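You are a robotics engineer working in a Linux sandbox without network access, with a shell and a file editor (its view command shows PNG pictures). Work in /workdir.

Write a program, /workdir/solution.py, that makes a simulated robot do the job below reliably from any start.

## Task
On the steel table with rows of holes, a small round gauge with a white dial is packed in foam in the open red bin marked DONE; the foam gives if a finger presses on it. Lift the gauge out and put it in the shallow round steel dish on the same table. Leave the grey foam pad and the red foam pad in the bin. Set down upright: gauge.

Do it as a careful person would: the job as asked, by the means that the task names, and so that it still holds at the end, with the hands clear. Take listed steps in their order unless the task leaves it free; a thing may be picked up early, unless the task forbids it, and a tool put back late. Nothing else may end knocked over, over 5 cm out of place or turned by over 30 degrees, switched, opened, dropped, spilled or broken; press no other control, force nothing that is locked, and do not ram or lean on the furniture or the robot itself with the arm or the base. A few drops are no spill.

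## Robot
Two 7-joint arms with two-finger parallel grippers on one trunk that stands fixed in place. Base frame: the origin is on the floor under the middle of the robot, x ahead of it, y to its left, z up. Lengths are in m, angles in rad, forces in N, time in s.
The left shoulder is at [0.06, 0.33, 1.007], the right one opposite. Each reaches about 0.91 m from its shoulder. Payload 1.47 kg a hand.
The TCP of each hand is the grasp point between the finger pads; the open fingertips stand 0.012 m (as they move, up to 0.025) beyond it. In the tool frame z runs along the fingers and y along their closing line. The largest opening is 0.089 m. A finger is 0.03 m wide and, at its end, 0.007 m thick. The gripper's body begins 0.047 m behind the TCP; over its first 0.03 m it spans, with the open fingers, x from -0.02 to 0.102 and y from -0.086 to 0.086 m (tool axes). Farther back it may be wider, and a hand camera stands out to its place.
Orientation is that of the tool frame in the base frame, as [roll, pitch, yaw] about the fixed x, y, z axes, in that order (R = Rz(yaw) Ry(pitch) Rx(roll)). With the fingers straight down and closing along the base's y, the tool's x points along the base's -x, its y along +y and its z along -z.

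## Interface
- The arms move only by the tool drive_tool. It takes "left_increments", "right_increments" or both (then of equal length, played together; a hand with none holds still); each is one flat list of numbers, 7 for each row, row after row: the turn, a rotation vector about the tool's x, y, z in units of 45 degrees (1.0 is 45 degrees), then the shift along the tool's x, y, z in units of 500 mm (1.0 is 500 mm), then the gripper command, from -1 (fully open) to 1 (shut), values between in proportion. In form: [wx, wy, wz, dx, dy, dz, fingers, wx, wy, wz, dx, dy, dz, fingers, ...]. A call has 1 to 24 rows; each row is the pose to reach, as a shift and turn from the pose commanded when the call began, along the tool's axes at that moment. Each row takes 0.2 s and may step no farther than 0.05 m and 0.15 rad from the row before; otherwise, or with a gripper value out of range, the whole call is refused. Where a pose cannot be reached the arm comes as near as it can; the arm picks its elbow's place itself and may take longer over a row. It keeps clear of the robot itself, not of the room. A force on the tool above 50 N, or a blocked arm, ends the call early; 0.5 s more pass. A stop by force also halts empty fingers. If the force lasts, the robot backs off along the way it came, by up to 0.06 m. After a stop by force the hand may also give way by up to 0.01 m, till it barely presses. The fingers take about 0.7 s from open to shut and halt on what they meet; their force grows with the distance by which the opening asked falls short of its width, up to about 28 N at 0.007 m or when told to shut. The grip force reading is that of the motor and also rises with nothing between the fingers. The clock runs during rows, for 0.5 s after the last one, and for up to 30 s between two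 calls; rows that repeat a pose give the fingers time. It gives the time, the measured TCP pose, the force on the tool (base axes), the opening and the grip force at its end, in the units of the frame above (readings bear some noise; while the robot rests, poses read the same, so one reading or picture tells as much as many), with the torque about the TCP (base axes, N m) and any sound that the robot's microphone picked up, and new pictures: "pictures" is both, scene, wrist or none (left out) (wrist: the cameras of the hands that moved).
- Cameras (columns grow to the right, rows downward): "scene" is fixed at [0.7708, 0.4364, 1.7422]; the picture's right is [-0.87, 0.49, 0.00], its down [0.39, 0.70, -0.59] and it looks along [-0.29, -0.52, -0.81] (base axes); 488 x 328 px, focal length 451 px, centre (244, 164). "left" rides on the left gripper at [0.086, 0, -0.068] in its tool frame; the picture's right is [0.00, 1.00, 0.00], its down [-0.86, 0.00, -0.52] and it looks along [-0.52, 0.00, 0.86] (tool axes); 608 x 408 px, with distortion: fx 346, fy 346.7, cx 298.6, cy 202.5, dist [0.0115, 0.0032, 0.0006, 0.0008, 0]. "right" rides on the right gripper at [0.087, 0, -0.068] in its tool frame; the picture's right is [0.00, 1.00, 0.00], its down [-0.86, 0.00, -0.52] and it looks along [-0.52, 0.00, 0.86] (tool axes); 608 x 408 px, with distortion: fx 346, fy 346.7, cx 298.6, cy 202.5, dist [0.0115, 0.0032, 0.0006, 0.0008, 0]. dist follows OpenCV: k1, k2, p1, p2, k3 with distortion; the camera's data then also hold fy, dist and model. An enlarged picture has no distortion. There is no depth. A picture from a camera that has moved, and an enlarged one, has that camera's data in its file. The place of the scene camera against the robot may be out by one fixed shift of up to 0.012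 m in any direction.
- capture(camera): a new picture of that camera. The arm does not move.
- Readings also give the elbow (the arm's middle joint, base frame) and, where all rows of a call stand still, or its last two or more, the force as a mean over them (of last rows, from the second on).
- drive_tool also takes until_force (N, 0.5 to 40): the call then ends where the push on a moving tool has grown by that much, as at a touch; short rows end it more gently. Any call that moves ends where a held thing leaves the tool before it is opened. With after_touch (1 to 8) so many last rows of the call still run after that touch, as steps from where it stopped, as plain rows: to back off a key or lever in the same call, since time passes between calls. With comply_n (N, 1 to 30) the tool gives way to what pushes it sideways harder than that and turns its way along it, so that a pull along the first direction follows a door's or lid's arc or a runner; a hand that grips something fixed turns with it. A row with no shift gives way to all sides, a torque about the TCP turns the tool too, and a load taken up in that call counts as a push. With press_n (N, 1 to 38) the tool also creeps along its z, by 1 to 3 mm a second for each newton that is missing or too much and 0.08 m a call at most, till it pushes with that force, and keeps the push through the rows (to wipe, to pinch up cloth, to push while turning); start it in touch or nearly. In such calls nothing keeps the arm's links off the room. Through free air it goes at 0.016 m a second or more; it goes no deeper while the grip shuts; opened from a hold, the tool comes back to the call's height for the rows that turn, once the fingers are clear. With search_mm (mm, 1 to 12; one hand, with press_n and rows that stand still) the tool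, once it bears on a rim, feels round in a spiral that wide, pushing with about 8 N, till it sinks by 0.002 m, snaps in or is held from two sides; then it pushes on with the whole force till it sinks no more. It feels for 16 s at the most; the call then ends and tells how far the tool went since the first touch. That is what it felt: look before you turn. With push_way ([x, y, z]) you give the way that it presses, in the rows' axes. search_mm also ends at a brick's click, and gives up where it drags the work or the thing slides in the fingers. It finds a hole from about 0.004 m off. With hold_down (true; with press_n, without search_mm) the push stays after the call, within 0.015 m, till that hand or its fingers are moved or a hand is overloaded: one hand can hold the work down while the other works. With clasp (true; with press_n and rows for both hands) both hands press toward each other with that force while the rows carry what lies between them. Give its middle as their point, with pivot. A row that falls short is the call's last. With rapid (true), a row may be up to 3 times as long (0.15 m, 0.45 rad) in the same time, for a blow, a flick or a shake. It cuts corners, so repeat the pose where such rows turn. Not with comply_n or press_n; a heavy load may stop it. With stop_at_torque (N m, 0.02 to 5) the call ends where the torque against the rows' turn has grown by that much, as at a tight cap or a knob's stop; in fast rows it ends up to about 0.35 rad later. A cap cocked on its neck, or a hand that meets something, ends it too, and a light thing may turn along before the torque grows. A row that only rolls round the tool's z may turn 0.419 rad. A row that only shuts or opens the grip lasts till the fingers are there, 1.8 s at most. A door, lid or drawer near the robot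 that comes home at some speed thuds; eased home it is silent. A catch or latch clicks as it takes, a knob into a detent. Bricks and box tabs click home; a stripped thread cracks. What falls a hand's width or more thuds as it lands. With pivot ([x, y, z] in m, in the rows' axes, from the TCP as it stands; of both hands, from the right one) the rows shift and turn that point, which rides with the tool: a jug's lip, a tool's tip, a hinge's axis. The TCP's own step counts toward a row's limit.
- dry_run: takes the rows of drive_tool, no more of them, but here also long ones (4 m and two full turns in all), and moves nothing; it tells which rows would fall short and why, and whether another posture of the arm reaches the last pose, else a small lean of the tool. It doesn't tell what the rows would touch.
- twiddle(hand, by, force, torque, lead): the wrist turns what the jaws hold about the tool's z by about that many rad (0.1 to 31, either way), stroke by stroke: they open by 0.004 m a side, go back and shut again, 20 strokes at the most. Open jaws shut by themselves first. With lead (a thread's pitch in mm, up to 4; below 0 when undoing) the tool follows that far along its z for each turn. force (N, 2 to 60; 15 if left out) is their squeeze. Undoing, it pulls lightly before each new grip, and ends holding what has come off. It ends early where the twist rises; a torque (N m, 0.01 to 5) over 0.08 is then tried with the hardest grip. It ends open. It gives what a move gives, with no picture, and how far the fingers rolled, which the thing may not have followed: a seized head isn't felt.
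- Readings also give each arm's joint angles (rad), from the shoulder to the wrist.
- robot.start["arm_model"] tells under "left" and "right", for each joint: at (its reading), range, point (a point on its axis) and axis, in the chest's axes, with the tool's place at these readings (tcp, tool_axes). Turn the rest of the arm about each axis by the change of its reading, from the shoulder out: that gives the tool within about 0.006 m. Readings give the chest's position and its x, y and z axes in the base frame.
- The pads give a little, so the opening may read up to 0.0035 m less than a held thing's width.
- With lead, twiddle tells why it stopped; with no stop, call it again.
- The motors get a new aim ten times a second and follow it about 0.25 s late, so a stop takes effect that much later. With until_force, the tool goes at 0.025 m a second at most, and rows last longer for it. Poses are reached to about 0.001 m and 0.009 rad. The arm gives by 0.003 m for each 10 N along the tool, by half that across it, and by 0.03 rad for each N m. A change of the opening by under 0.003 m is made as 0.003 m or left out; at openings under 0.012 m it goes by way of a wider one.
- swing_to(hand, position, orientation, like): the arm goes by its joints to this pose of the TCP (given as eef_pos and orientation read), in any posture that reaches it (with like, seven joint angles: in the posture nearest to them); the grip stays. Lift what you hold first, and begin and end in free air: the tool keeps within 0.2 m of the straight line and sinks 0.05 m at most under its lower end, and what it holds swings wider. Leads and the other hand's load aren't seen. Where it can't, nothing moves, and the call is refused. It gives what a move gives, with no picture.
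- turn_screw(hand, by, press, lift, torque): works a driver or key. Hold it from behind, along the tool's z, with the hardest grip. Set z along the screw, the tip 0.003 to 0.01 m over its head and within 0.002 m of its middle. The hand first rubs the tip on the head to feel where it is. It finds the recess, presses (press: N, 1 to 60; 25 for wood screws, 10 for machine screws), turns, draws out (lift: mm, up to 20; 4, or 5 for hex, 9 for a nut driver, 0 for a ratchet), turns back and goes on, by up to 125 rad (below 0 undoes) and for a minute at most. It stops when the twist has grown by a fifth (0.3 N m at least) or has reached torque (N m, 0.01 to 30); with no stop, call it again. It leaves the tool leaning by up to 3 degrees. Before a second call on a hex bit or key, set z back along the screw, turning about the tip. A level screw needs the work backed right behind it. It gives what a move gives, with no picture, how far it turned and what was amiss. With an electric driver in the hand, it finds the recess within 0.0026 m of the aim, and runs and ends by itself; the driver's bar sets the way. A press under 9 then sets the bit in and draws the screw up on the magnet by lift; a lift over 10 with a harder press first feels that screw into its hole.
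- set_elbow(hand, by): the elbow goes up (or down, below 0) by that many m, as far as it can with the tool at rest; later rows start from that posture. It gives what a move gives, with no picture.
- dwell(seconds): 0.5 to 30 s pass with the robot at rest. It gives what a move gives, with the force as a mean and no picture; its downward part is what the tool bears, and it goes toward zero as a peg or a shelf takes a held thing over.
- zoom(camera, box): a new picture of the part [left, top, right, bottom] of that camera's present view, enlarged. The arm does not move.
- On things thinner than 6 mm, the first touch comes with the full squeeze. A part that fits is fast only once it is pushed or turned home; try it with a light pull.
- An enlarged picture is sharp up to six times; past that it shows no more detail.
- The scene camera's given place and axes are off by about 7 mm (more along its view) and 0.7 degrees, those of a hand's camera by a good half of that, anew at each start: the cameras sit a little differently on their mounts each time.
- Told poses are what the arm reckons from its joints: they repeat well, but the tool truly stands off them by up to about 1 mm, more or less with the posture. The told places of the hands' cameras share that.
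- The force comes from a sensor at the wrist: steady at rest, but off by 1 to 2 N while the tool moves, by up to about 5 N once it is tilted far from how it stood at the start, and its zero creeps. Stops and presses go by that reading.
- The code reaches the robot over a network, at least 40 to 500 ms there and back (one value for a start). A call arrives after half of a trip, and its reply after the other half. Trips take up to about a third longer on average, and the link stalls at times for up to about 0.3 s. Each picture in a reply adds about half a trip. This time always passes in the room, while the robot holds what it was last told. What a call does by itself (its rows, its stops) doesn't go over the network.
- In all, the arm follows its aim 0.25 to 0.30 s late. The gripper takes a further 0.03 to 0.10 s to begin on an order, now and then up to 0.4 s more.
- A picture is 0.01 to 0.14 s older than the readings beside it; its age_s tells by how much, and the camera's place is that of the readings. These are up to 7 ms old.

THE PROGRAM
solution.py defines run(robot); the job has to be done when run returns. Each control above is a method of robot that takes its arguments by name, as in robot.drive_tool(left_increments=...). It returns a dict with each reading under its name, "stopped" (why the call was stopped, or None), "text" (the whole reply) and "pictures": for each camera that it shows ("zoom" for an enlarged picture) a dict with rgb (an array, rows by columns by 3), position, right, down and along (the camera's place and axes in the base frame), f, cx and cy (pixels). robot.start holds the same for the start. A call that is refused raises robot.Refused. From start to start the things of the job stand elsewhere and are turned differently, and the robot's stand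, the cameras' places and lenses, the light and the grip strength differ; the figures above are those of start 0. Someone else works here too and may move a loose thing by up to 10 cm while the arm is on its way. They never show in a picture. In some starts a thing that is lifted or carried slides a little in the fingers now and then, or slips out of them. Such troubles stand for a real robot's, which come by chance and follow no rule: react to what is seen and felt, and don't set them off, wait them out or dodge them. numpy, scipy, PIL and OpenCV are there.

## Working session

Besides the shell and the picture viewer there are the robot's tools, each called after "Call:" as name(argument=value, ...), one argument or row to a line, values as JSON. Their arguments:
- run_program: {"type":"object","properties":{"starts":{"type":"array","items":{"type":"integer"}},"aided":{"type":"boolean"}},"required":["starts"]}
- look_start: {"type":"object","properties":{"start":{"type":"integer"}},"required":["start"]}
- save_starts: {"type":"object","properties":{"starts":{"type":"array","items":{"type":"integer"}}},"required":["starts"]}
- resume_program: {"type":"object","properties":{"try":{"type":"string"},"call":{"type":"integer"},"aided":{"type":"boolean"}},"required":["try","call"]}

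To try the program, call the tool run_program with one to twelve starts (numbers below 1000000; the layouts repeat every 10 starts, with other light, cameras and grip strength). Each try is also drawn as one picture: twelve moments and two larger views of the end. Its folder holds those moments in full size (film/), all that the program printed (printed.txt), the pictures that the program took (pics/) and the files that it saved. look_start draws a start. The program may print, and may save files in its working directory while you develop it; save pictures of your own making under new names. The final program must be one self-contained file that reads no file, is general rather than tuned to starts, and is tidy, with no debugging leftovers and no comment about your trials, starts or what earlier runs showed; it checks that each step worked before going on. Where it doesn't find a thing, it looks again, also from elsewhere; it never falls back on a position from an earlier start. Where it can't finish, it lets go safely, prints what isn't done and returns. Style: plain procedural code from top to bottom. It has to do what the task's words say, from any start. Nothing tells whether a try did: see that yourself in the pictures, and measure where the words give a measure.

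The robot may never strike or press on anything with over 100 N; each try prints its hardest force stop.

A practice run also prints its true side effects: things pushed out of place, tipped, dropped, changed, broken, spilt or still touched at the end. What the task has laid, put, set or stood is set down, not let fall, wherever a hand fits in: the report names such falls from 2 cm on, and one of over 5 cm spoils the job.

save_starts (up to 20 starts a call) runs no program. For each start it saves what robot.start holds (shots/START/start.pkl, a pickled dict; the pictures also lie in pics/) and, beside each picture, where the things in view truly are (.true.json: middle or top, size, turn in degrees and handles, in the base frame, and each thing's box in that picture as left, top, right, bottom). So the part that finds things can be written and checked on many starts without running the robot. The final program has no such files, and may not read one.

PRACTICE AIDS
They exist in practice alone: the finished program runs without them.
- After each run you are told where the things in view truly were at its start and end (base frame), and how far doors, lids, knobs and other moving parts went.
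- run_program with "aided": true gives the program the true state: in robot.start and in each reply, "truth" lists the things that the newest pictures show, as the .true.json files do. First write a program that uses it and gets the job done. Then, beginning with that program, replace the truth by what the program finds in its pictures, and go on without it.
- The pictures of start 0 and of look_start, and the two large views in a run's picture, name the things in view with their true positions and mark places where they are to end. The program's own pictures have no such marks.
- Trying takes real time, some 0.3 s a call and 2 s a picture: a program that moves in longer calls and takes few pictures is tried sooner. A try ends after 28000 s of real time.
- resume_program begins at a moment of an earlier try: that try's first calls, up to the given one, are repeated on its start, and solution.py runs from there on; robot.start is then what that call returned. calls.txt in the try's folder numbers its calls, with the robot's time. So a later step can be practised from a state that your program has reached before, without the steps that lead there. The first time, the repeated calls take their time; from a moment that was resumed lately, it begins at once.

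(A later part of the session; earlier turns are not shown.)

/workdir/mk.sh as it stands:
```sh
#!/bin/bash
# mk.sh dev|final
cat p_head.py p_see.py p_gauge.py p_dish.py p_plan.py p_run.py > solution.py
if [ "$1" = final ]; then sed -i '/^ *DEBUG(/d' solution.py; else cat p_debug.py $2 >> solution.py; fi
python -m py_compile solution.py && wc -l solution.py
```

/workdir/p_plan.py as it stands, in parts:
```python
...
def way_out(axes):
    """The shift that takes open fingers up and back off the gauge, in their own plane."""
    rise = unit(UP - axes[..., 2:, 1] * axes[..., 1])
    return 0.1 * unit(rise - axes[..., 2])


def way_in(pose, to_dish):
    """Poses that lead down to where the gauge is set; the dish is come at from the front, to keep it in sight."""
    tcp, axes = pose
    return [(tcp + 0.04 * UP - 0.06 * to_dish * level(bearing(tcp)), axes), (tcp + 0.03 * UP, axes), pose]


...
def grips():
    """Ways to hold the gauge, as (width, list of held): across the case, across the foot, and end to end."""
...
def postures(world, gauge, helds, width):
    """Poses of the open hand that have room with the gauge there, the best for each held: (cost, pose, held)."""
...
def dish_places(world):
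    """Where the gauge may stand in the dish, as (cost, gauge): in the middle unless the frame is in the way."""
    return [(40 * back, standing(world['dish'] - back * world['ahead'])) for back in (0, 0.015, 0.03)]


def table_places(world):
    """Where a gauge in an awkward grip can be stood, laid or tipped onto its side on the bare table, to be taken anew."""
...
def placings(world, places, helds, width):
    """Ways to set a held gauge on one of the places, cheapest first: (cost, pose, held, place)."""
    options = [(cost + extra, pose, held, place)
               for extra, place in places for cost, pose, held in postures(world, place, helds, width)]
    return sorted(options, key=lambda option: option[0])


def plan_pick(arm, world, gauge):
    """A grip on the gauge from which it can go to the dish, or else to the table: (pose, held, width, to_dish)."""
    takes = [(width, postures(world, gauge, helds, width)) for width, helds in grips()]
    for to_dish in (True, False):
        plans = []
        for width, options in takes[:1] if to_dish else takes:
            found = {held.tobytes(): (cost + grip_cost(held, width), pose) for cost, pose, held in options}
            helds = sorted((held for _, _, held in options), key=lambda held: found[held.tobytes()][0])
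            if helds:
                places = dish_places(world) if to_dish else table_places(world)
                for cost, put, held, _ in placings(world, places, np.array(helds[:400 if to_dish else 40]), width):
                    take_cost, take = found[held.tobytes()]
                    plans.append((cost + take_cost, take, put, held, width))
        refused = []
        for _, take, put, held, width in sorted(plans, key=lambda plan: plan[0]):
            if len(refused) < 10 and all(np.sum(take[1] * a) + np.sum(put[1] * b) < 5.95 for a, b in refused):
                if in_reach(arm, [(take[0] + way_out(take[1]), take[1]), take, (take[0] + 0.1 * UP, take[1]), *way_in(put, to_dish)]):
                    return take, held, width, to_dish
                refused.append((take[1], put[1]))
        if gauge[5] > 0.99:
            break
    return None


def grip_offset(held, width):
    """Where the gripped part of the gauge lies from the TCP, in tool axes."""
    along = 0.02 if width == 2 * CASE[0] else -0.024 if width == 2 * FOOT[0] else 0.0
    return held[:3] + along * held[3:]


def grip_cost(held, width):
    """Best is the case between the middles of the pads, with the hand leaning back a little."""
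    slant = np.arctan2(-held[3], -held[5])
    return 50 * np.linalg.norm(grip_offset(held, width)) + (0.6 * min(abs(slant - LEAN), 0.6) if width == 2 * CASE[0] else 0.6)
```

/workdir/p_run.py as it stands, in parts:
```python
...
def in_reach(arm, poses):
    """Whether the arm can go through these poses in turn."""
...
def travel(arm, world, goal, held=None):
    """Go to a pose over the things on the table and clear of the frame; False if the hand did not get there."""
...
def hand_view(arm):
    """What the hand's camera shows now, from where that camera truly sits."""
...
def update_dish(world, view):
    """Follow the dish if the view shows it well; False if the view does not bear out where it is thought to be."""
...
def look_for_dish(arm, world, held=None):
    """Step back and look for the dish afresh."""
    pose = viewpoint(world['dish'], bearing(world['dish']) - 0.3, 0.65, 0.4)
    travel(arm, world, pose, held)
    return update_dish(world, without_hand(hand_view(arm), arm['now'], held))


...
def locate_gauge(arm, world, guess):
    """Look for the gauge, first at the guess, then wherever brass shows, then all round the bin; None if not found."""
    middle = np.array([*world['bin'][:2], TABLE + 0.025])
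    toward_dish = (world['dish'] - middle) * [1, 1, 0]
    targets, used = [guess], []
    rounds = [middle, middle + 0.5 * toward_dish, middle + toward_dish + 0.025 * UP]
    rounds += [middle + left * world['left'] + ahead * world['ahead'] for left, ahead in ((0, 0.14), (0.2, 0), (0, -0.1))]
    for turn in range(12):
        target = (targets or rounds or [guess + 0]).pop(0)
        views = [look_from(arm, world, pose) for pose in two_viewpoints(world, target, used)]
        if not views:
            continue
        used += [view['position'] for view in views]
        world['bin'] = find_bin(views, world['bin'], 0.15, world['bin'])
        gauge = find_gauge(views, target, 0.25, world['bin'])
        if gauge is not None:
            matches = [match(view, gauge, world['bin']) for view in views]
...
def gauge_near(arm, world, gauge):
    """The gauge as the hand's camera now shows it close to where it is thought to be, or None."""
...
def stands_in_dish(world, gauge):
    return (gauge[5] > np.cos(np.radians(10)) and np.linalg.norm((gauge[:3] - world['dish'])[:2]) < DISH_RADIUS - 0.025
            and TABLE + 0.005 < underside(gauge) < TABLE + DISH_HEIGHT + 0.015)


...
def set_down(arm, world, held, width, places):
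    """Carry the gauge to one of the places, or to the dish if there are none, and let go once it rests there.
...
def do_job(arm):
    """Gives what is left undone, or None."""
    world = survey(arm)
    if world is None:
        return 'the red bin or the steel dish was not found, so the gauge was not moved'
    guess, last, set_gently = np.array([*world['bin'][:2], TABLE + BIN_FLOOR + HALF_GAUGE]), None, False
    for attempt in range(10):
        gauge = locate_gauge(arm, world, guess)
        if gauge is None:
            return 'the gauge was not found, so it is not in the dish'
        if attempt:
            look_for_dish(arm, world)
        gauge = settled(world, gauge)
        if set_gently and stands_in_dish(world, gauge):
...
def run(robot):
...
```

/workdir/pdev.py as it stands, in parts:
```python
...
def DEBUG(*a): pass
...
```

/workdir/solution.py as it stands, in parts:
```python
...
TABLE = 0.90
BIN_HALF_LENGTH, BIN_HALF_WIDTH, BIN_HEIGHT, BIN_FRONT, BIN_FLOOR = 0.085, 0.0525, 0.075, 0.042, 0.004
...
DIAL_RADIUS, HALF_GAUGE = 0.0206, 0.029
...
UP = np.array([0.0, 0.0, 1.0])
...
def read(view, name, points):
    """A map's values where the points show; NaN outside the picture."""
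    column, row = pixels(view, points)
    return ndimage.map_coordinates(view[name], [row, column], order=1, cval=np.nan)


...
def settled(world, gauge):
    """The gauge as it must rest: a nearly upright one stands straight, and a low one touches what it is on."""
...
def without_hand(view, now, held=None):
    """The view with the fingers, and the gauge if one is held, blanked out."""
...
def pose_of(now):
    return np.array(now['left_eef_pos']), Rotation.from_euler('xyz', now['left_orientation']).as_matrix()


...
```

```bash
cd /workdir && cat p_see.py p_gauge.py p_dish.py
```

```text
# ---------------------------------------------------------------- pictures

def unit(v):
    return v / np.linalg.norm(v, axis=-1, keepdims=True)


def level(angle):
    """Horizontal unit vector(s) at this heading."""
    return np.stack([np.cos(angle), np.sin(angle), np.zeros_like(angle)], axis=-1)


def view_of(picture, slack=1):
    """The picture's camera with colour maps freed of the cast; slack is how many grid cells its aim may be out."""
    image = cv2.GaussianBlur(picture['rgb'].astype(np.float32), (0, 0), 0.8) + 4
    high, low = image.max(axis=2), image.min(axis=2)
    plain = image[(low > 0.65 * high) & (low > 50) & (high < 240)]
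    if len(plain) > 500:
        image /= np.median(plain / plain.mean(axis=1, keepdims=True), axis=0)
    r, g, b = cv2.split(image)
    return dict(picture, slack=slack,
                brass=np.clip(((g - b) / (g + b + 20) - 0.13) / 0.05, -1, 1),
                red=np.clip(((r - g) / (r + g + 20) - 0.17) / 0.05, -1, 1),
                white=np.log(image.min(axis=2) + 30),
                grey=np.log(image.mean(axis=2) + 30),
                blue=cv2.GaussianBlur(np.log((b + 30) / (r + 30)), (0, 0), 0.8))


def pixels(view, points):
    """Column and row at which each point shows; far outside the picture if it is behind the camera."""
    ray = points - view['position']
    depth = np.maximum(ray @ view['along'], 1e-3)
    x, y = np.clip(ray @ view['right'] / depth, -3, 3), np.clip(ray @ view['down'] / depth, -3, 3)
    k1, k2, p1, p2, k3 = view.get('dist', np.zeros(5))
    r2 = x * x + y * y
    radial = 1 + r2 * (k1 + r2 * (k2 + r2 * k3))
    x, y = (x * radial + 2 * p1 * x * y + p2 * (r2 + 2 * x * x),
            y * radial + 2 * p2 * x * y + p1 * (r2 + 2 * y * y))
    return view['cx'] + view['f'] * x, view['cy'] + view.get('fy', view['f']) * y


def read(view, name, points):
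    """A map's values where the points show; NaN outside the picture."""
    column, row = pixels(view, points)
    return ndimage.map_coordinates(view[name], [row, column], order=1, cval=np.nan)


def grid(centre, reach, height):
    """Points of a square horizontal grid round the centre."""
    steps = np.arange(-reach, reach + CELL / 2, CELL)
    x, y = np.meshgrid(centre[0] + steps, centre[1] + steps)
    return np.stack([x, y, np.full_like(x, height)], axis=-1)


def peaks(score, points, apart, count):
    """The highest places of a score over a grid that lie apart from each other, as (value, point)."""
    found = []
    for _ in range(count):
        top = np.unravel_index(np.argmax(score), score.shape)
        found.append((score[top], points[top]))
        score = np.where(np.linalg.norm(points - points[top], axis=2) < apart, -np.inf, score)
    return found


def rays_round(view, centre, radius, count):
    """Evenly spread rays through a disc round the centre: directions and the points on the disc."""
    ahead = unit(centre - view['position'])
    side = unit(np.cross(ahead, view['down']))
    index = np.arange(count) + 0.5
    turn, out = index * 2.39996 + RANDOM.uniform(0, 6.28), radius * np.sqrt(index / count)
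    points = centre + np.outer(out * np.cos(turn), side) + np.outer(out * np.sin(turn), np.cross(ahead, side))
    return unit(points - view['position']), points


def climb(score, mean, spread, rounds, count=160):
    """Cross-entropy search for the parameters with the highest score."""
    cover = np.diag(np.square(spread))
    for _ in range(rounds):
        tries = RANDOM.multivariate_normal(mean, cover, count)
        best = tries[np.argsort(-score(tries, mean))[:count // 6]]
        cover = 0.3 * cover + 0.7 * (best - mean).T @ (best - mean) / len(best)
        mean = best.mean(axis=0)
    return mean


# ---------------------------------------------------------------- the bin

def bin_span(bins, origin, rays):
    """Distances at which rays enter and leave the outline of each bin (x, y, heading of its back)."""
    back, left = level(bins[:, 2]), level(bins[:, 2] + np.pi / 2)
    up = np.tile(UP, (len(bins), 1))
    faces = [(back, BIN_HALF_LENGTH), (-back, BIN_HALF_LENGTH), (left, BIN_HALF_WIDTH), (-left, BIN_HALF_WIDTH),
             (up, BIN_HEIGHT), (-up, 0.0), (up - back, BIN_HALF_LENGTH + BIN_FRONT)]
    start = origin - np.column_stack([bins[:, :2], np.full(len(bins), TABLE)])
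    enter, leave = 0.0, np.inf
    for normal, offset in faces:
        slope = normal @ rays.T + 1e-9
        cross = (offset - np.sum(normal * start, axis=1))[:, None] / slope
        enter = np.maximum(enter, np.where(slope < 0, cross, 0.0))
        leave = np.minimum(leave, np.where(slope > 0, cross, np.inf))
    return enter, leave


def bin_scores(views, bins, centre, count):
    """How well each bin's outline covers a red shape, about 1 for a full match."""
    total = np.zeros(len(bins))
    for view in views:
        rays, points = rays_round(view, np.array([*centre[:2], TABLE + BIN_HEIGHT / 2]), 0.14, count)
        enter, leave = bin_span(bins, view['position'], rays)
        hit = enter < leave
        inside = np.nan_to_num(read(view, 'red_shape', points))
        total += hit @ inside / (0.5 * hit.sum(axis=1) + 0.5 * np.sum(inside > 0) + 0.02 * count)
    return total / len(views)


def find_bin(views, near, reach, last=None):
    """The bin as (x, y, heading of its back); the last such pose unless the views show a clearly better one."""
    points = grid(near, reach, TABLE + BIN_HEIGHT / 2)
    votes = 0.0
    for view in views:
        shape = np.where(view['grey'] > 4.4, -1.0, 0.0).astype(np.float32)
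        for outline in cv2.findContours(np.uint8(view['red'] > 0), cv2.RETR_EXTERNAL, cv2.CHAIN_APPROX_SIMPLE)[0]:
            cv2.fillConvexPoly(shape, cv2.convexHull(outline), 1.0)
        view['red_shape'] = shape
        inside = np.float32(read(view, 'red_shape', points) > 0)
        votes = votes + cv2.GaussianBlur(inside, (0, 0), 0.04 / CELL) - cv2.GaussianBlur(inside, (0, 0), 0.08 / CELL)
    best, best_score = last, 0.55
    if last is not None:
        best_score = max(0.75, bin_scores(views, last[None], last, 8000)[0] + 0.02)
    for _, seed in peaks(votes, points, 0.12, 2):
        turned = np.array([[*seed[:2], heading] for heading in np.arange(12) * np.pi / 12])
        heading = turned[np.argmax(bin_scores(views, turned, seed, 800)), 2]
        for back in (heading, heading + np.pi):
            pose = climb(lambda bins, mean: bin_scores(views, bins, mean, 1000),
                         np.array([*seed[:2], back]), [0.015, 0.015, 0.2], 10, 80)
            score = bin_scores(views, pose[None], pose, 8000)[0]
            if score > best_score:
                best, best_score = pose, score
    return best


def bin_places(bin_pose, points):
    """For each point: how far it lies toward the bin's back, and how far outside its walls (below 0: inside)."""
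    offset = points - np.array([*bin_pose[:2], TABLE])
    back, aside = offset @ level(bin_pose[2]), offset @ level(bin_pose[2] + np.pi / 2)
    return back, np.maximum(abs(back) - BIN_HALF_LENGTH, abs(aside) - BIN_HALF_WIDTH)


def bin_rim(back):
    """Height of the bin's rim, which slopes down to the front."""
    return TABLE + np.clip(BIN_HALF_LENGTH + BIN_FRONT + back, BIN_FRONT, BIN_HEIGHT)


def bin_wall(bin_pose, origin, rays):
    """Distance beyond which one of the bin's walls hides what lies on each ray."""
    if bin_pose is None:
        return np.full(len(rays), np.inf)
    enter, leave = (span[0] for span in bin_span(bin_pose[None], origin, rays))
    points = origin + rays * enter[:, None]
    from_above = points[:, 2] > bin_rim(bin_places(bin_pose, points)[0]) - 1e-4
    return np.where(enter < leave, np.where(from_above, leave, enter) + 0.008, np.inf)


# ---------------------------------------------------------------- the gauge

def gauge_hits(gauges, origin, rays):
    """For each gauge (middle, axis) and ray: the distance to its brass parts and to its case."""
    axis = unit(gauges[:, 3:]).astype(np.float32)
    start = (origin - gauges[:, :3]).astype(np.float32)
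    rays = rays.T.astype(np.float32)
    slope = axis @ rays + 1e-7
    height = np.sum(start * axis, axis=1)[:, None]
    a = np.maximum(1 - slope * slope, 1e-6)
    b = start @ rays - slope * height
    c = np.sum(start * start, axis=1)[:, None] - height * height
    hits = []
    for radius, low, high in (FOOT, STEM, CASE):
        square = b * b - a * (c - radius * radius)
        root = np.sqrt(np.maximum(square, 0))
        first, second = (low - height) / slope, (high - height) / slope
        enter = np.maximum((-b - root) / a, np.minimum(first, second))
        leave = np.minimum((-b + root) / a, np.maximum(first, second))
        hits.append(np.where((square > 0) & (enter < leave), enter, np.inf))
    return np.minimum(hits[0], hits[1]), hits[2]


def brass_evidence(view, gauges, centre, radius, count, bin_pose):
    """For each gauge, in cm2: the brass that is seen on it and the brass that should be seen."""
    rays, points = rays_round(view, centre, radius, count)
    brass = read(view, 'brass', points)
    rays, brass = rays[np.isfinite(brass)], brass[np.isfinite(brass)]
    to_brass, to_case = gauge_hits(gauges, view['position'], rays)
    shown = np.float32(to_brass < np.minimum(to_case, bin_wall(bin_pose, view['position'], rays)))
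    area = np.pi * (100 * radius) ** 2 / count
    return shown @ (brass + 1) / 2 * area, shown.sum(axis=1) * area


def edge_evidence(view, gauges, width):
    """For each gauge: how much of its case's outline lies on edges in the picture (up to about 0.8)."""
    middle, axis = gauges[:, None, :3], unit(gauges[:, None, 3:])
    sight = unit(view['position'] - middle - 0.02 * axis)
    side = unit(np.cross(axis, sight))
    near = np.cross(side, axis)
    turn = (np.arange(24)[:, None] + 0.5) * np.pi / 12
    radial, tangent = np.cos(turn) * side + np.sin(turn) * near, np.cos(turn) * near - np.sin(turn) * side
    flank = np.concatenate([middle + h * axis + s * CASE[0] * side for h in (0.016, 0.02, 0.024) for s in (-1, 1)], axis=1)
    points = np.concatenate([middle + CASE[2] * axis + DIAL_RADIUS * radial, middle + CASE[1] * axis + CASE[0] * radial, flank], axis=1)
    normal = np.cross(np.concatenate([tangent, tangent, np.repeat(axis, 6, axis=1)], axis=1), sight)
    facing = np.sum(axis * sight, axis=2)
    far_rim = (np.sin(turn).T > 0) * np.minimum(1, 2 * (1 - facing * facing))
    shown = np.hstack([np.where(facing > 0, 1, far_rim), np.where(facing < 0, 1, far_rim), np.ones((len(gauges), 6))])
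    length = np.linalg.norm(normal, axis=2) * shown
    step = width * unit(normal)
    edge = read(view, 'white', points + step) - read(view, 'white', points - step)
    dial = (facing > 0) & (np.arange(edge.shape[1]) < len(turn))
    edge = np.where(dial, np.maximum(edge, 0), abs(edge))
    return np.sum(length * (np.tanh(np.nan_to_num(edge, nan=0.1) / 0.5) - 0.15), axis=1) / 30


def underside(gauges):
    """Height of each gauge's lowest point."""
    rise = unit(gauges[..., 3:])[..., 2]
    lean = np.sqrt(np.maximum(1 - rise * rise, 0))
    return gauges[..., 2] + np.min([h * rise - r * lean for r, *ends in (FOOT, CASE) for h in ends], axis=0)


def gauge_scores(views, gauges, centre, radius, count, width, bin_pose):
    """How well the views bear out each gauge, by its brass and by the outline of its case."""
    total = -200 * len(views) * np.maximum(TABLE - 0.005 - underside(gauges), 0)
    for view in views:
        seen, due = brass_evidence(view, gauges, centre, radius, count, bin_pose)
        total = total + 2 * seen - due + 6 * edge_evidence(view, gauges, width)
    return total / len(views)


def fit_gauge(views, gauge, shift, swing, bin_pose, keep=lambda gauges: gauges):
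    """Refine a gauge's middle and axis; keep() puts candidates where the gauge can be."""
    for count, radius, width, scale in ((800, 0.04 + 1.5 * shift, 0.0025, 1.0), (2000, 0.038, 0.0012, 0.3)):
        gauge = climb(lambda gauges, mean: gauge_scores(views, keep(gauges), keep(mean[None])[0, :3], radius, count, width, bin_pose),
                      gauge, scale * np.repeat([shift, swing], 3), 10, 120)
        gauge = keep(gauge[None])[0]
        gauge[3:] = unit(gauge[3:])
    return gauge


def match(view, gauge, bin_pose=None):
    """How well a view bears out this gauge: under 2 where there is none, 4 to 9 for one in plain sight."""
    return gauge_scores([view], gauge[None], gauge[:3], 0.04, 6000, 0.0015, bin_pose)[0]


def gauge_hints(view, near, reach):
    """Places that look like brass or like a dial, as (point, where along the gauge's axis that would be)."""
    points = grid(near, reach, TABLE + 0.03)
    brass = cv2.GaussianBlur(np.float32(read(view, 'brass', points) > 0), (0, 0), 0.006 / CELL)
    hints = [(point, -0.014) for value, point in peaks(brass, points, 0.05, 3) if value > 0.08]
    points = grid(near, reach, TABLE + 0.06)
    white = np.float32(np.nan_to_num(read(view, 'white', points), nan=6.0))
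    ring = np.hypot(*np.mgrid[-15:16, -15:16]) * CELL
    disc = cv2.GaussianBlur(white, (0, 0), 0.012 / CELL) - cv2.dilate(white, np.uint8(abs(ring - 0.028) < 0.001))
    return hints + [(point, HALF_GAUGE) for value, point in peaks(disc, points, 0.05, 1) if value > 0.15]


def find_gauge(views, near, reach, bin_pose):
    """The gauge's middle and axis from two or more views, or None."""
    starts = []
    for view in views:
        for point, along in gauge_hints(view, near, reach):
            ray = (point - view['position']) / (point[2] - view['position'][2])
            axes = unit(RANDOM.normal(size=(700, 3)) + (UP * 2 if along > 0 else 0))
            axes[:100] = UP
            middles = point + np.outer(RANDOM.uniform(TABLE + 0.005, TABLE + 0.09, 700) - point[2], ray) - along * axes
            gauges = np.hstack([middles, axes])
            scores = gauge_scores(views, gauges, point + ray * 0.01, 0.085, 2000, 0.003, bin_pose)
            starts += [(scores[i], gauges[i]) for i in np.argsort(-scores)[:12]]
    chosen = []
    for score, gauge in sorted(starts, key=lambda pair: -pair[0]):
        if len(chosen) < 5 and all(np.linalg.norm((gauge - other) * [25, 25, 25, 1, 1, 1]) > 0.7 for other in chosen):
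            chosen.append(gauge)
    fits = [fit_gauge(views, gauge, 0.005, 0.2, bin_pose) for gauge in chosen]
    return max(fits, key=lambda gauge: sum(match(view, gauge, bin_pose) for view in views), default=None)


def settled(world, gauge):
    """The gauge as it must rest: a nearly upright one stands straight, and a low one touches what it is on."""
    gauge = gauge.copy()
    if abs(gauge[5]) > np.cos(np.radians(13)):
        case = gauge[:3] + 0.02 * gauge[3:]
        gauge[3:] = UP * np.sign(gauge[5])
        gauge[:3] = case - 0.02 * gauge[3:]
    in_bin = bin_places(world['bin'], gauge[:3])[1] < 0
    in_dish = np.linalg.norm((gauge[:3] - world['dish'])[:2]) < DISH_RADIUS - 0.015 and underside(gauge) > TABLE + 0.012
    gauge[2] += max(TABLE + (BIN_FLOOR if in_bin else DISH_HEIGHT * in_dish) - underside(gauge), 0)
    return gauge


# ---------------------------------------------------------------- the dish and the frame's posts

def edge_fields(view, points):
    """Direction of the picture's edges over a grid, as cosine and sine of the doubled angle, near 0 where it is plain."""
    along, across = 0.0, 0.0
    red = read(view, 'red', points) > 0
    for name, faint in (('grey', 0.04), ('blue', 0.012)):
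        dy, dx = np.nan_to_num(np.gradient(np.where(red, np.nan, read(view, name, points)) / faint))
        along, across = along + dx * dx - dy * dy, across + 2 * dx * dy
    strength = np.hypot(along, across) + 1
    return np.float32(along / strength), np.float32(across / strength)


def outline_votes(fields, outline, normals):
    """For each grid point: how well a flat outline centred there lies along the edges (up to 1)."""
    size = 2 * int(abs(outline).max() / CELL) + 7
    cells = tuple(np.rint(outline[:, 1::-1].T / CELL).astype(int) + size // 2)
    angle = 2 * np.arctan2(normals[:, 1], normals[:, 0])
    votes = 0.0
    for field, weights in zip(fields, (np.cos(angle), np.sin(angle))):
        kernel = np.zeros((size, size), np.float32)
        np.add.at(kernel, cells, weights / len(outline))
        votes = votes + cv2.filter2D(field, -1, cv2.GaussianBlur(kernel, (0, 0), 0.7), borderType=cv2.BORDER_CONSTANT)
    return votes


def find_dish(views, near, reach):
    """The middle of the dish's top and how well its rim shows there (up to 1), over the two best views."""
    points = grid(near, reach + DISH_RADIUS, TABLE + DISH_HEIGHT - 0.002)
    normals = level(np.arange(240) * np.pi / 120)
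    votes = [ndimage.maximum_filter(outline_votes(edge_fields(view, points), DISH_RADIUS * normals, normals), view['slack'])
             for view in views]
    score = np.sort(votes, axis=0)[-2:].mean(axis=0)
    score[np.linalg.norm((points - near)[..., :2], axis=2) > reach] = 0
    value, point = peaks(cv2.GaussianBlur(score, (0, 0), 0.6), points, 0.05, 1)[0]
    return np.array([*point[:2], TABLE + DISH_HEIGHT]), value


def find_posts(views, near, bin_pose):
    """Feet of the posts that carry the frame: square plates that lie along the table's rows."""
    points = grid(near, 0.42, TABLE + PLATE_HEIGHT)
    fields = [edge_fields(view, points) for view in views]
    sides = []
    for normal in level(bin_pose[2] + np.arange(4) * np.pi / 2):
        outline = PLATE_HALF * (normal + np.outer(np.linspace(-1, 1, 50), np.cross(UP, normal)))
        votes = [ndimage.maximum_filter(outline_votes(field, outline, normal[None].repeat(50, 0)), view['slack'] + 1)
                 for field, view in zip(fields, views)]
        sides.append(np.sort(votes, axis=0)[-2:].mean(axis=0))
    score = np.sort(sides, axis=0)[:3].mean(axis=0) * (bin_places(bin_pose, points)[1] > 0.08)
    return [point for value, point in peaks(score, points, 0.25, 2) if value > 0.34]


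def red_things(view, near, bin_pose):
    """Places on the table where something red other than the bin shows."""
    points = grid(near, 0.42, TABLE + 0.035)
    points = points[::4, ::4][ndimage.maximum_filter(read(view, 'red', points) > 0, 4)[::4, ::4]]
    beside_bin = bin_places(bin_pose, points)[1] > 0.07
    return points[beside_bin, :2]


# ---------------------------------------------------------------- the hand in its own camera

def camera_offset(view, now):
    """Where the hand's camera truly sits against its told place, in tool axes, judged by the open fingers' outline."""
    tcp, axes = pose_of(now)
    points, normals = [], []
    for side in (-1, 1):
        corners = tcp + (FINGER_OUTLINE + [0, now['left_grip_width'] / 2, 0]) * [1, side, 1] @ axes.T
        for first, second in zip(corners, corners[1:]):
            for share in np.linspace(0.15, 0.85, 6):
                points.append(first + share * (second - first))
                normals.append(side * unit(np.cross(points[-1] - view['position'], second - first)))

    def contrast(offsets, width):
        shifted, step = np.array(points) - (offsets @ axes.T)[:, None], width * np.array(normals)
        return np.tanh(np.nan_to_num(read(view, 'grey', shifted + step) - read(view, 'grey', shifted - step)) / 0.6).mean(axis=1)

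    offset = climb(lambda offsets, _: contrast(offsets, 0.002), np.zeros(3), [0.004] * 3, 8)
    offset = climb(lambda offsets, _: contrast(offsets, 0.0006), offset, [0.0008] * 3, 8)
    return offset, contrast(offset[None], 0.0006)[0]


def without_hand(view, now, held=None):
    """The view with the fingers, and the gauge if one is held, blanked out."""
    tcp, axes = pose_of(now)
    half, tip = now['left_grip_width'] / 2, finger_reach(now['left_grip_width']) + 0.003
    shapes = [[(x, side * (half + y), z) for x in (-0.017, 0.017) for y, z in ((0, tip), (0.012, tip), (0, -0.05), (0.035, -0.05))]
              for side in (-1, 1)]
    if held is not None:
        shapes.append(gauge_shell(held, 0.003))
    blank = np.zeros(view['grey'].shape, np.uint8)
    for shape in shapes:
        corners = np.column_stack(pixels(view, tcp + np.array(shape) @ axes.T))
        cv2.fillConvexPoly(blank, cv2.convexHull(np.int32(corners)), 1)
    return dict(view, **{name: np.where(blank, np.nan, view[name]) for name in ('brass', 'red', 'white', 'grey', 'blue')})


def pose_of(now):
    return np.array(now['left_eef_pos']), Rotation.from_euler('xyz', now['left_orientation']).as_matrix()


def to_base(pose, held):
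    return np.concatenate([pose[0] + pose[1] @ held[:3], pose[1] @ held[3:]])


def to_tool(pose, gauge):
    return np.concatenate([(gauge[:3] - pose[0]) @ pose[1], gauge[3:] @ pose[1]])


def finger_reach(opening):
    """How far the fingertips stand beyond the TCP."""
    return 0.025 - 1.5 * opening * opening


def gauge_shell(gauge, margin=0.0):
    """Points round the rims of a gauge's foot and case."""
    axis = gauge[3:]
    side = unit(np.cross(axis, np.eye(3)[np.argmin(abs(axis))]))
    turn = np.arange(12)[:, None] * np.pi / 6
    ring = np.cos(turn) * side + np.sin(turn) * np.cross(axis, side)
    return np.vstack([gauge[:3] + h * axis + (r + margin) * ring for r, low, high in (FOOT, CASE) for h in (low - margin, high + margin)])
```

```bash
cd /workdir && cat p_debug.py x2.py x3.py t6.py pdev.py
```

```text
import pickle, time
LOG = []
def DEBUG(kind, gauge, extra):
    truth = next((t for r in LOG[::-1] for t in (r.get('truth') or []) if 'gauge' in t['name']), None)
    err = truth and (np.round((gauge[:3] - truth['centre']) * 1e3).tolist(), truth['tilt'])
    if kind == 'plan':
        (tcp, axes), held, width, to_dish = extra
        sw, tw = swing_and_twist(tcp, axes)
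        extra = f"z {tcp[2]:.3f} lean {np.degrees(np.linalg.norm(sw)):.0f} twist {np.degrees(tw):.0f} beta {np.degrees(np.arctan2(-held[3], -held[5])):.0f} off {np.round(grip_offset(held, width) * 1e3).tolist()} w {width} dish {to_dish}"
    else:
        extra = np.round(np.array(extra, float), 3).tolist()
    line = f"{kind} t{LOG[-1].get('clock', 0):.0f} {np.round(gauge[:3], 3).tolist()} tilt {np.degrees(np.arccos(np.clip(gauge[5], -1, 1))):.0f} {extra} {err or ''}"
    open('debug.txt', 'a').write(line + '\n')
class Spy:
    def __init__(self, robot):
        self.robot, self.start, self.Refused = robot, robot.start, robot.Refused
        LOG.append(robot.start)
    def __getattr__(self, name):
        def call(**kw):
            r = getattr(self.robot, name)(**kw)
            if name == 'dry_run':
                if 'short' in r['text']: open('debug.txt', 'a').write('dry ' + r['text'][:150] + '\n')
            else:
                LOG.append(r)
                if r.get('stopped'): open('debug.txt', 'a').write(f"stop t{r['clock']} {r['stopped'][:60]} F {r['left_contact_force']}\n")
            return r
        return call
_run = run
def run(robot):
    try: _run(Spy(robot))
    finally: pickle.dump(LOG, open('log.pkl', 'wb'))
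_take=take
DROPS=[]
def take(arm, world, gauge, pose, held, width, recheck):
    held=_take(arm, world, gauge, pose, held, width, recheck)
    if held is None or DROPS: return held
    DROPS.append(1)
    rng=np.random.default_rng(int(LOG[0]['left_eef_pos'][2]*1e4+LOG[0]['left_eef_pos'][1]*1e6))
    tcp,axes=pose_of(arm['now']); share=rng.uniform(LOW,HIGH)
    if share<0: drive(arm,[(tcp+UP*share*0.1+np.r_[rng.normal(size=2)*0.003,0],axes)],0.02)
    else:
        goal=way_in(placings(world,dish_places(world),held[None],width)[0][1],True)[0]
        travel(arm,world,between((tcp,axes),goal,100)[int(share*100)],held)
    open('debug.txt','a').write(f'DROP share {share:.2f}\n')
    arm['lost_at']=to_base(pose_of(arm['now']),held)[:3]
    set_fingers(arm,0.056); arm['robot'].dwell(seconds=0.5)
    return None
LOW,HIGH=0.05,0.85
def RNG(): return np.random.default_rng(int(LOG[0]['left_eef_pos'][2]*1e4+LOG[0]['left_eef_pos'][1]*1e6))
_survey,_locate=survey,locate_gauge
CALLS=[]
def survey(arm):
    w=_survey(arm); r=RNG(); d=r.uniform(.06,.1)*level(r.uniform(0,6.3)); w['dish']=w['dish']+d
    open('debug.txt','a').write(f'FAKE dish {d.round(3)}\n'); return w
def locate_gauge(arm,world,guess):
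    g=_locate(arm,world,guess)
    if not CALLS:
        CALLS.append(1); r=RNG(); r.uniform(size=5); d=r.uniform(.02,.1)*level(r.uniform(0,6.3)); g[:3]+=d; world['bin']=world['bin']+[*d[:2],0]
        open('debug.txt','a').write(f'FAKE bin {d.round(3)}\n')
    return g
exec(open('pdev.py').read())
from multiprocessing import Pool
def in_reach(arm,poses): return True
W=[true_world(start(i)) for i in range(10)]
def sample(k):
    rng=np.random.default_rng(k); w=W[k%10]; b=w['bin']
    while True:
        kind=rng.choice(['lie','down','up','dishlie','bin'],p=[.5,.12,.08,.1,.2])
        if kind=='dishlie': p=w['dish']+rng.uniform(0,.045)*level(rng.uniform(0,6.3))
        elif kind=='bin': p=xy(rng.uniform(-.04,.02),rng.uniform(-.03,.03),b)
        else: p=np.r_[b[:2]+(w['dish'][:2]-b[:2])*rng.uniform(.3,.9)+rng.normal(size=2)*.05,.9]
        ax={'down':-UP,'up':UP}.get(kind,unit(level(rng.uniform(0,6.3))+(rng.uniform(.15,.9) if kind=='bin' else .21)*UP))
        g=np.r_[p,ax]; g[2]+=p[2]-underside(g)+(kind=='bin')*(.004 if ax[2]>.4 else .02); S=gauge_shell(g); o=bin_places(b,S)[1]
        if kind=='bin':
            if o.max()<-.003: return kind,g,w
        elif kind=='dishlie' or (o.min()>0 and np.linalg.norm((S-w['dish'])[:,:2],axis=1).min()>.072 and all(np.linalg.norm((S-q)[:,:2],axis=1).min()>.05 for q in w['posts'])): return kind,g,w
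def work(k):
    kind,g0,w=sample(k); g=g0; chain=[]
    for step in range(4):
        p=plan_pick(None,w,g)
        if p is None: chain.append('NONE'); break
        if p[3]: chain.append('dish'); break
        o=placings(w,table_places(w),p[1][None],p[2])
        if not o: chain.append('NOPLACE'); break
        g=o[0][3].copy(); chain.append('table')
        if g[5]<0: g[3:]=unit(unit(g[3:]*[1,1,0])+.21*UP); g[2]+=.9-underside(g)
    return k,kind,chain,uv(g0[:3],w['bin']),round((np.degrees(np.arctan2(g0[4],g0[3]))+45)%360),round(tilt(g0))
if __name__=='__main__':
    with Pool(2) as P: R=P.map(work,range(160))
    from collections import Counter
    for kind in ('lie','down','up','dishlie','bin'): print(kind,dict(Counter('>'.join(r[2]) for r in R if r[1]==kind)))
    for r in R:
        if r[2][-1]!='dish': print(r)
from dev import *
import time
for f in ('p_head.py','p_see.py','p_gauge.py','p_dish.py','p_plan.py','p_run.py'): exec(open(f).read())
def DEBUG(*a): pass
def draw(view,g,scale=3,size=200):
    im=cv2.resize(view['rgb'],None,fx=scale,fy=scale,interpolation=cv2.INTER_CUBIC)
    im=cv2.copyMakeBorder(im,*[900]*4,cv2.BORDER_CONSTANT)
    for c,w in zip(*pixels(view,gauge_shell(g))): cv2.circle(im,(int((c+.5)*scale)+900,int((w+.5)*scale)+900),3,(0,255,0),-1)
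    c,w=pixels(view,g[:3]); c=int(np.clip(c,0,608)*scale)+900; w=int(np.clip(w,0,408)*scale)+900
    h=int(0.05*view['f']/np.linalg.norm(g[:3]-view['position'])*scale)
    return cv2.resize(im[w-h:w+h,c-h:c+h],(size,size),interpolation=cv2.INTER_AREA)
def tilt(g): return np.degrees(np.arccos(np.clip(unit(g[3:])[2],-1,1)))
def binof(r): 
    T=tr(r,'bin'); return np.array([*T['centre'][:2],np.radians(T['yaw']+90)])
def uv(P,b): d=np.asarray(P)[:2]-b[:2]; return np.round([(d[0]+d[1])/2**.5,(d[0]-d[1])/2**.5],3).tolist()
def xy(u,v,b,z=0.9): return np.array([b[0]+(u+v)/2**.5,b[1]+(u-v)/2**.5,z])
def cview(r,off):
    v=view_of(r['pictures']['left']); v['position']=v['position']+pose_of(r)[1]@off; return v
def true_world(r):
    b=binof(r); w={'bin':b,'dish':np.array([*tr(r,'dish')['centre'][:2],0.928]),'failed':[],'red':np.array([xy(.25+a,-.03+c,b)[:2] for a in(-.015,.015) for c in (-.015,.015)])}
    set_frame(w,[xy(-.03,.268,b,.908),xy(.307,.216,b,.908)]); return w
def show(plan):
    if plan is None: return None
    (tcp,axes),held,width,to_dish=plan; sw,tw=swing_and_twist(tcp,axes)
    return f"z {tcp[2]:.3f} lean {np.degrees(np.linalg.norm(sw)):.0f} twist {np.degrees(tw):.0f} beta {np.degrees(np.arctan2(-held[3],-held[5])):.0f} off {np.round(grip_offset(held,width)*1e3).tolist()} w {width} dish {to_dish}"
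```

```bash
cd /workdir && cp -r . /tmp/backup_$(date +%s) 2>/dev/null --no-preserve=all -t /dev/null; mkdir -p /tmp/bk && cp p_*.py solution.py /tmp/bk/ && python - <<'E'
import re
s=open('p_plan.py').read()
old=s[s.index("def plan_pick"):s.index("def grip_offset")]
new='''def plan_pick(arm, world, gauge):
    """A grip on the gauge from which it can go to the dish, or else to places on the table: (pose, held, width, places)."""
    takes = [(width, postures(world, gauge, helds, width)) for width, helds in grips()]
    for to_dish in (True, False):
        plans, places = [], dish_places(world) if to_dish else table_places(world)
        for width, options in takes[:1] if to_dish else takes:
            found = {held.tobytes(): (cost + grip_cost(held, width), pose) for cost, pose, held in options}
            helds = sorted((held for _, _, held in options), key=lambda held: found[held.tobytes()][0])
            if helds:
                for cost, put, held, _ in placings(world, places, np.array(helds[:400 if to_dish else 40]), width):
                    take_cost, take = found[held.tobytes()]
                    plans.append((cost + take_cost, take, put, held, width))
        refused = []
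        for _, take, put, held, width in sorted(plans, key=lambda plan: plan[0]):
            if len(refused) < 10 and all(np.sum(take[1] * a) + np.sum(put[1] * b) < 5.95 for a, b in refused):
                if in_reach(arm, [(take[0] + way_out(take[1]), take[1]), take, (take[0] + 0.1 * UP, take[1]), *way_in(put, to_dish)]):
                    return take, held, width, None if to_dish else places
                refused.append((take[1], put[1]))
        if gauge[5] > 0.99:
            break
    return None


'''
s=s.replace(old,new); open('p_plan.py','w').write(s)

s=open('p_run.py').read()
old=s[s.index("    guess, last, set_gently ="):s.index("def run(robot)")]
new='''    guess, last, no_grip = np.array([*world['bin'][:2], TABLE + BIN_FLOOR + HALF_GAUGE]), None, 0
    for attempt in range(10):
        gauge = locate_gauge(arm, world, guess)
        if gauge is None:
            return 'the gauge was not found, so it is not in the dish'
        if attempt:
            look_for_dish(arm, world)
        gauge = settled(world, gauge)
        if stands_in_dish(world, gauge):
            return None
        plan = plan_pick(arm, world, gauge)
        if plan is None:
            guess, no_grip = gauge[:3], no_grip + 1
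            if no_grip == 3:
                return 'there is no room to grip the gauge and stand it in the dish'
            continue
        pose, held, width, places = plan
        DEBUG('plan', gauge, plan)
        recheck = last is None or np.linalg.norm(gauge[:3] - last[:3]) > 0.005
        last, arm['lost_at'] = gauge, gauge[:3]
        held = take(arm, world, gauge, pose, held, width, recheck)
        if held is not None:
            if grip_offset(held, width)[2] > 0.02 and gauge[5] > 0.99 and attempt < 4:
                print('The gauge has slid to the fingertips; setting it back for a new grip.')
                places = [(0.0, gauge)]
            left = set_down(arm, world, held, width, places)
            if left is not None and places is None:
                left = gauge_near(arm, world, left)
                dish_seen = update_dish(world, without_hand(hand_view(arm), arm['now']))
                if left is not None and dish_seen and stands_in_dish(world, left):
                    return None
        guess = np.array([*arm['lost_at'][:2], TABLE + 0.03])
        travel(arm, world, pose_of(arm['now']))
    return 'the gauge does not stand in the dish after many attempts'


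'''
s=s.replace(old,new); open('p_run.py','w').write(s)

s=open('p_debug.py').read()
s=s.replace("(tcp, axes), held, width, to_dish = extra","(tcp, axes), held, width, to_dish = extra; to_dish = to_dish is None"); open('p_debug.py','w').write(s)
s=open('t6.py').read()
s=s.replace("if p[3]: chain","if p[3] is None: chain").replace("placings(w,table_places(w),","placings(w,p[3],").replace("p=plan_pick(None,w,g)","p=plan_pick(None,w,g) or plan_pick(None,w,g) or plan_pick(None,w,g)"); open('t6.py','w').write(s)
s=open('pdev.py').read()
s=s.replace("width,to_dish=plan;","width,to_dish=plan; to_dish=to_dish is None;"); open('pdev.py','w').write(s)
E
./mk.sh dev && time python t6.py
```

```text
1114 solution.py
lie {'table>dish': 19, 'dish': 21, 'table>table>dish': 2}
down {'table>table>dish': 7, 'table>dish': 5, 'table>NONE': 1, 'NONE': 2}
up {'dish': 11}
dishlie {'table>dish': 14, 'dish': 13, 'NONE': 9, 'table>table>dish': 2}
bin {'dish': 29, 'table>dish': 9, 'NONE': 16}
(10, np.str_('bin'), ['NONE'], [-0.028, 0.02], 99, 62)
(21, np.str_('dishlie'), ['NONE'], [0.163, 0.199], 77, 78)
(23, np.str_('bin'), ['NONE'], [-0.028, -0.017], 304, 63)
(35, np.str_('bin'), ['NONE'], [0.018, -0.017], 73, 56)
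(37, np.str_('dishlie'), ['NONE'], [0.119, 0.219], 299, 78)
(40, np.str_('dishlie'), ['NONE'], [0.118, 0.226], 67, 78)
(42, np.str_('dishlie'), ['NONE'], [0.186, 0.207], 297, 78)
(44, np.str_('bin'), ['NONE'], [-0.03, -0.01], 290, 59)
(46, np.str_('bin'), ['NONE'], [-0.035, -0.014], 269, 50)
(53, np.str_('dishlie'), ['NONE'], [0.072, 0.22], 74, 78)
(66, np.str_('bin'), ['NONE'], [0.002, -0.026], 270, 63)
(70, np.str_('bin'), ['NONE'], [-0.03, 0.008], 258, 57)
(72, np.str_('bin'), ['NONE'], [-0.04, -0.016], 86, 56)
(73, np.str_('dishlie'), ['NONE'], [0.101, 0.213], 86, 78)
(74, np.str_('bin'), ['NONE'], [-0.009, 0.011], 287, 60)
(78, np.str_('down'), ['table', 'NONE'], [0.196, 0.018], 225, 180)
(80, np.str_('dishlie'), ['NONE'], [0.105, 0.198], 260, 78)
(101, np.str_('bin'), ['NONE'], [-0.018, 0.017], 258, 70)
(116, np.str_('down'), ['NONE'], [0.007, 0.092], 225, 180)
(118, np.str_('bin'), ['NONE'], [0.016, -0.013], 123, 61)
(119, np.str_('bin'), ['NONE'], [0.004, 0.019], 97, 54)
(120, np.str_('bin'), ['NONE'], [-0.037, -0.015], 281, 60)
(133, np.str_('bin'), ['NONE'], [-0.009, -0.008], 253, 59)
(137, np.str_('bin'), ['NONE'], [-0.023, -0.004], 271, 63)
(138, np.str_('down'), ['NONE'], [0.033, 0.11], 225, 180)
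(141, np.str_('dishlie'), ['NONE'], [0.219, 0.217], 110, 78)
(144, np.str_('dishlie'), ['NONE'], [0.121, 0.191], 78, 78)
(148, np.str_('bin'), ['NONE'], [0.012, -0.017], 266, 58)
real	2m29.038s
user	4m36.566s
sys	0m11.492s
```

```bash
cd /workdir && ./mk.sh final && grep -n -i "debug\|pickle\|open(\|trial\|start [0-9]" solution.py; python -m pyflakes solution.py 2>&1 | head; python - <<'E'
import ast,collections
src=open('solution.py').read(); t=ast.parse(src)
names=collections.Counter(n.id for n in ast.walk(t) if isinstance(n,ast.Name) and isinstance(n.ctx,ast.Load))
for n in t.body:
    if isinstance(n,ast.FunctionDef):
        if not names[n.name]: print('unused fn',n.name)
        st={x.id for x in ast.walk(n) if isinstance(x,ast.Name) and isinstance(x.ctx,ast.Store)}|{a.arg for a in n.args.args}
        ld={x.id for x in ast.walk(n) if isinstance(x,ast.Name) and isinstance(x.ctx,ast.Load)}
        if st-ld-{'_'}: print(n.name,'unused vars',st-ld-{'_'})
    elif isinstance(n,ast.Assign):
        for x in ast.walk(n.targets[0]):
            if isinstance(x,ast.Name) and not names[x.id]: print('unused const',x.id)
print(max(len(l) for l in src.splitlines()))
E
```

```text
1076 solution.py
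python3.13: No module named pyflakes
find_gauge unused vars {'score'}
unused fn run
138
```

```bash
cd /workdir && sed -i 's/    for score, gauge in sorted(starts, key=lambda pair: -pair\[0\]):/    for _, gauge in sorted(starts, key=lambda pair: -pair[0]):/' p_gauge.py && sed -i 's/target = (targets or rounds or \[guess + 0\]).pop(0)/target = (targets or rounds or [guess]).pop(0)/' p_run.py && ./mk.sh final && md5sum solution.py
```

```text
1076 solution.py
adba7213bc49c94106114cec15fd8113  solution.py
```

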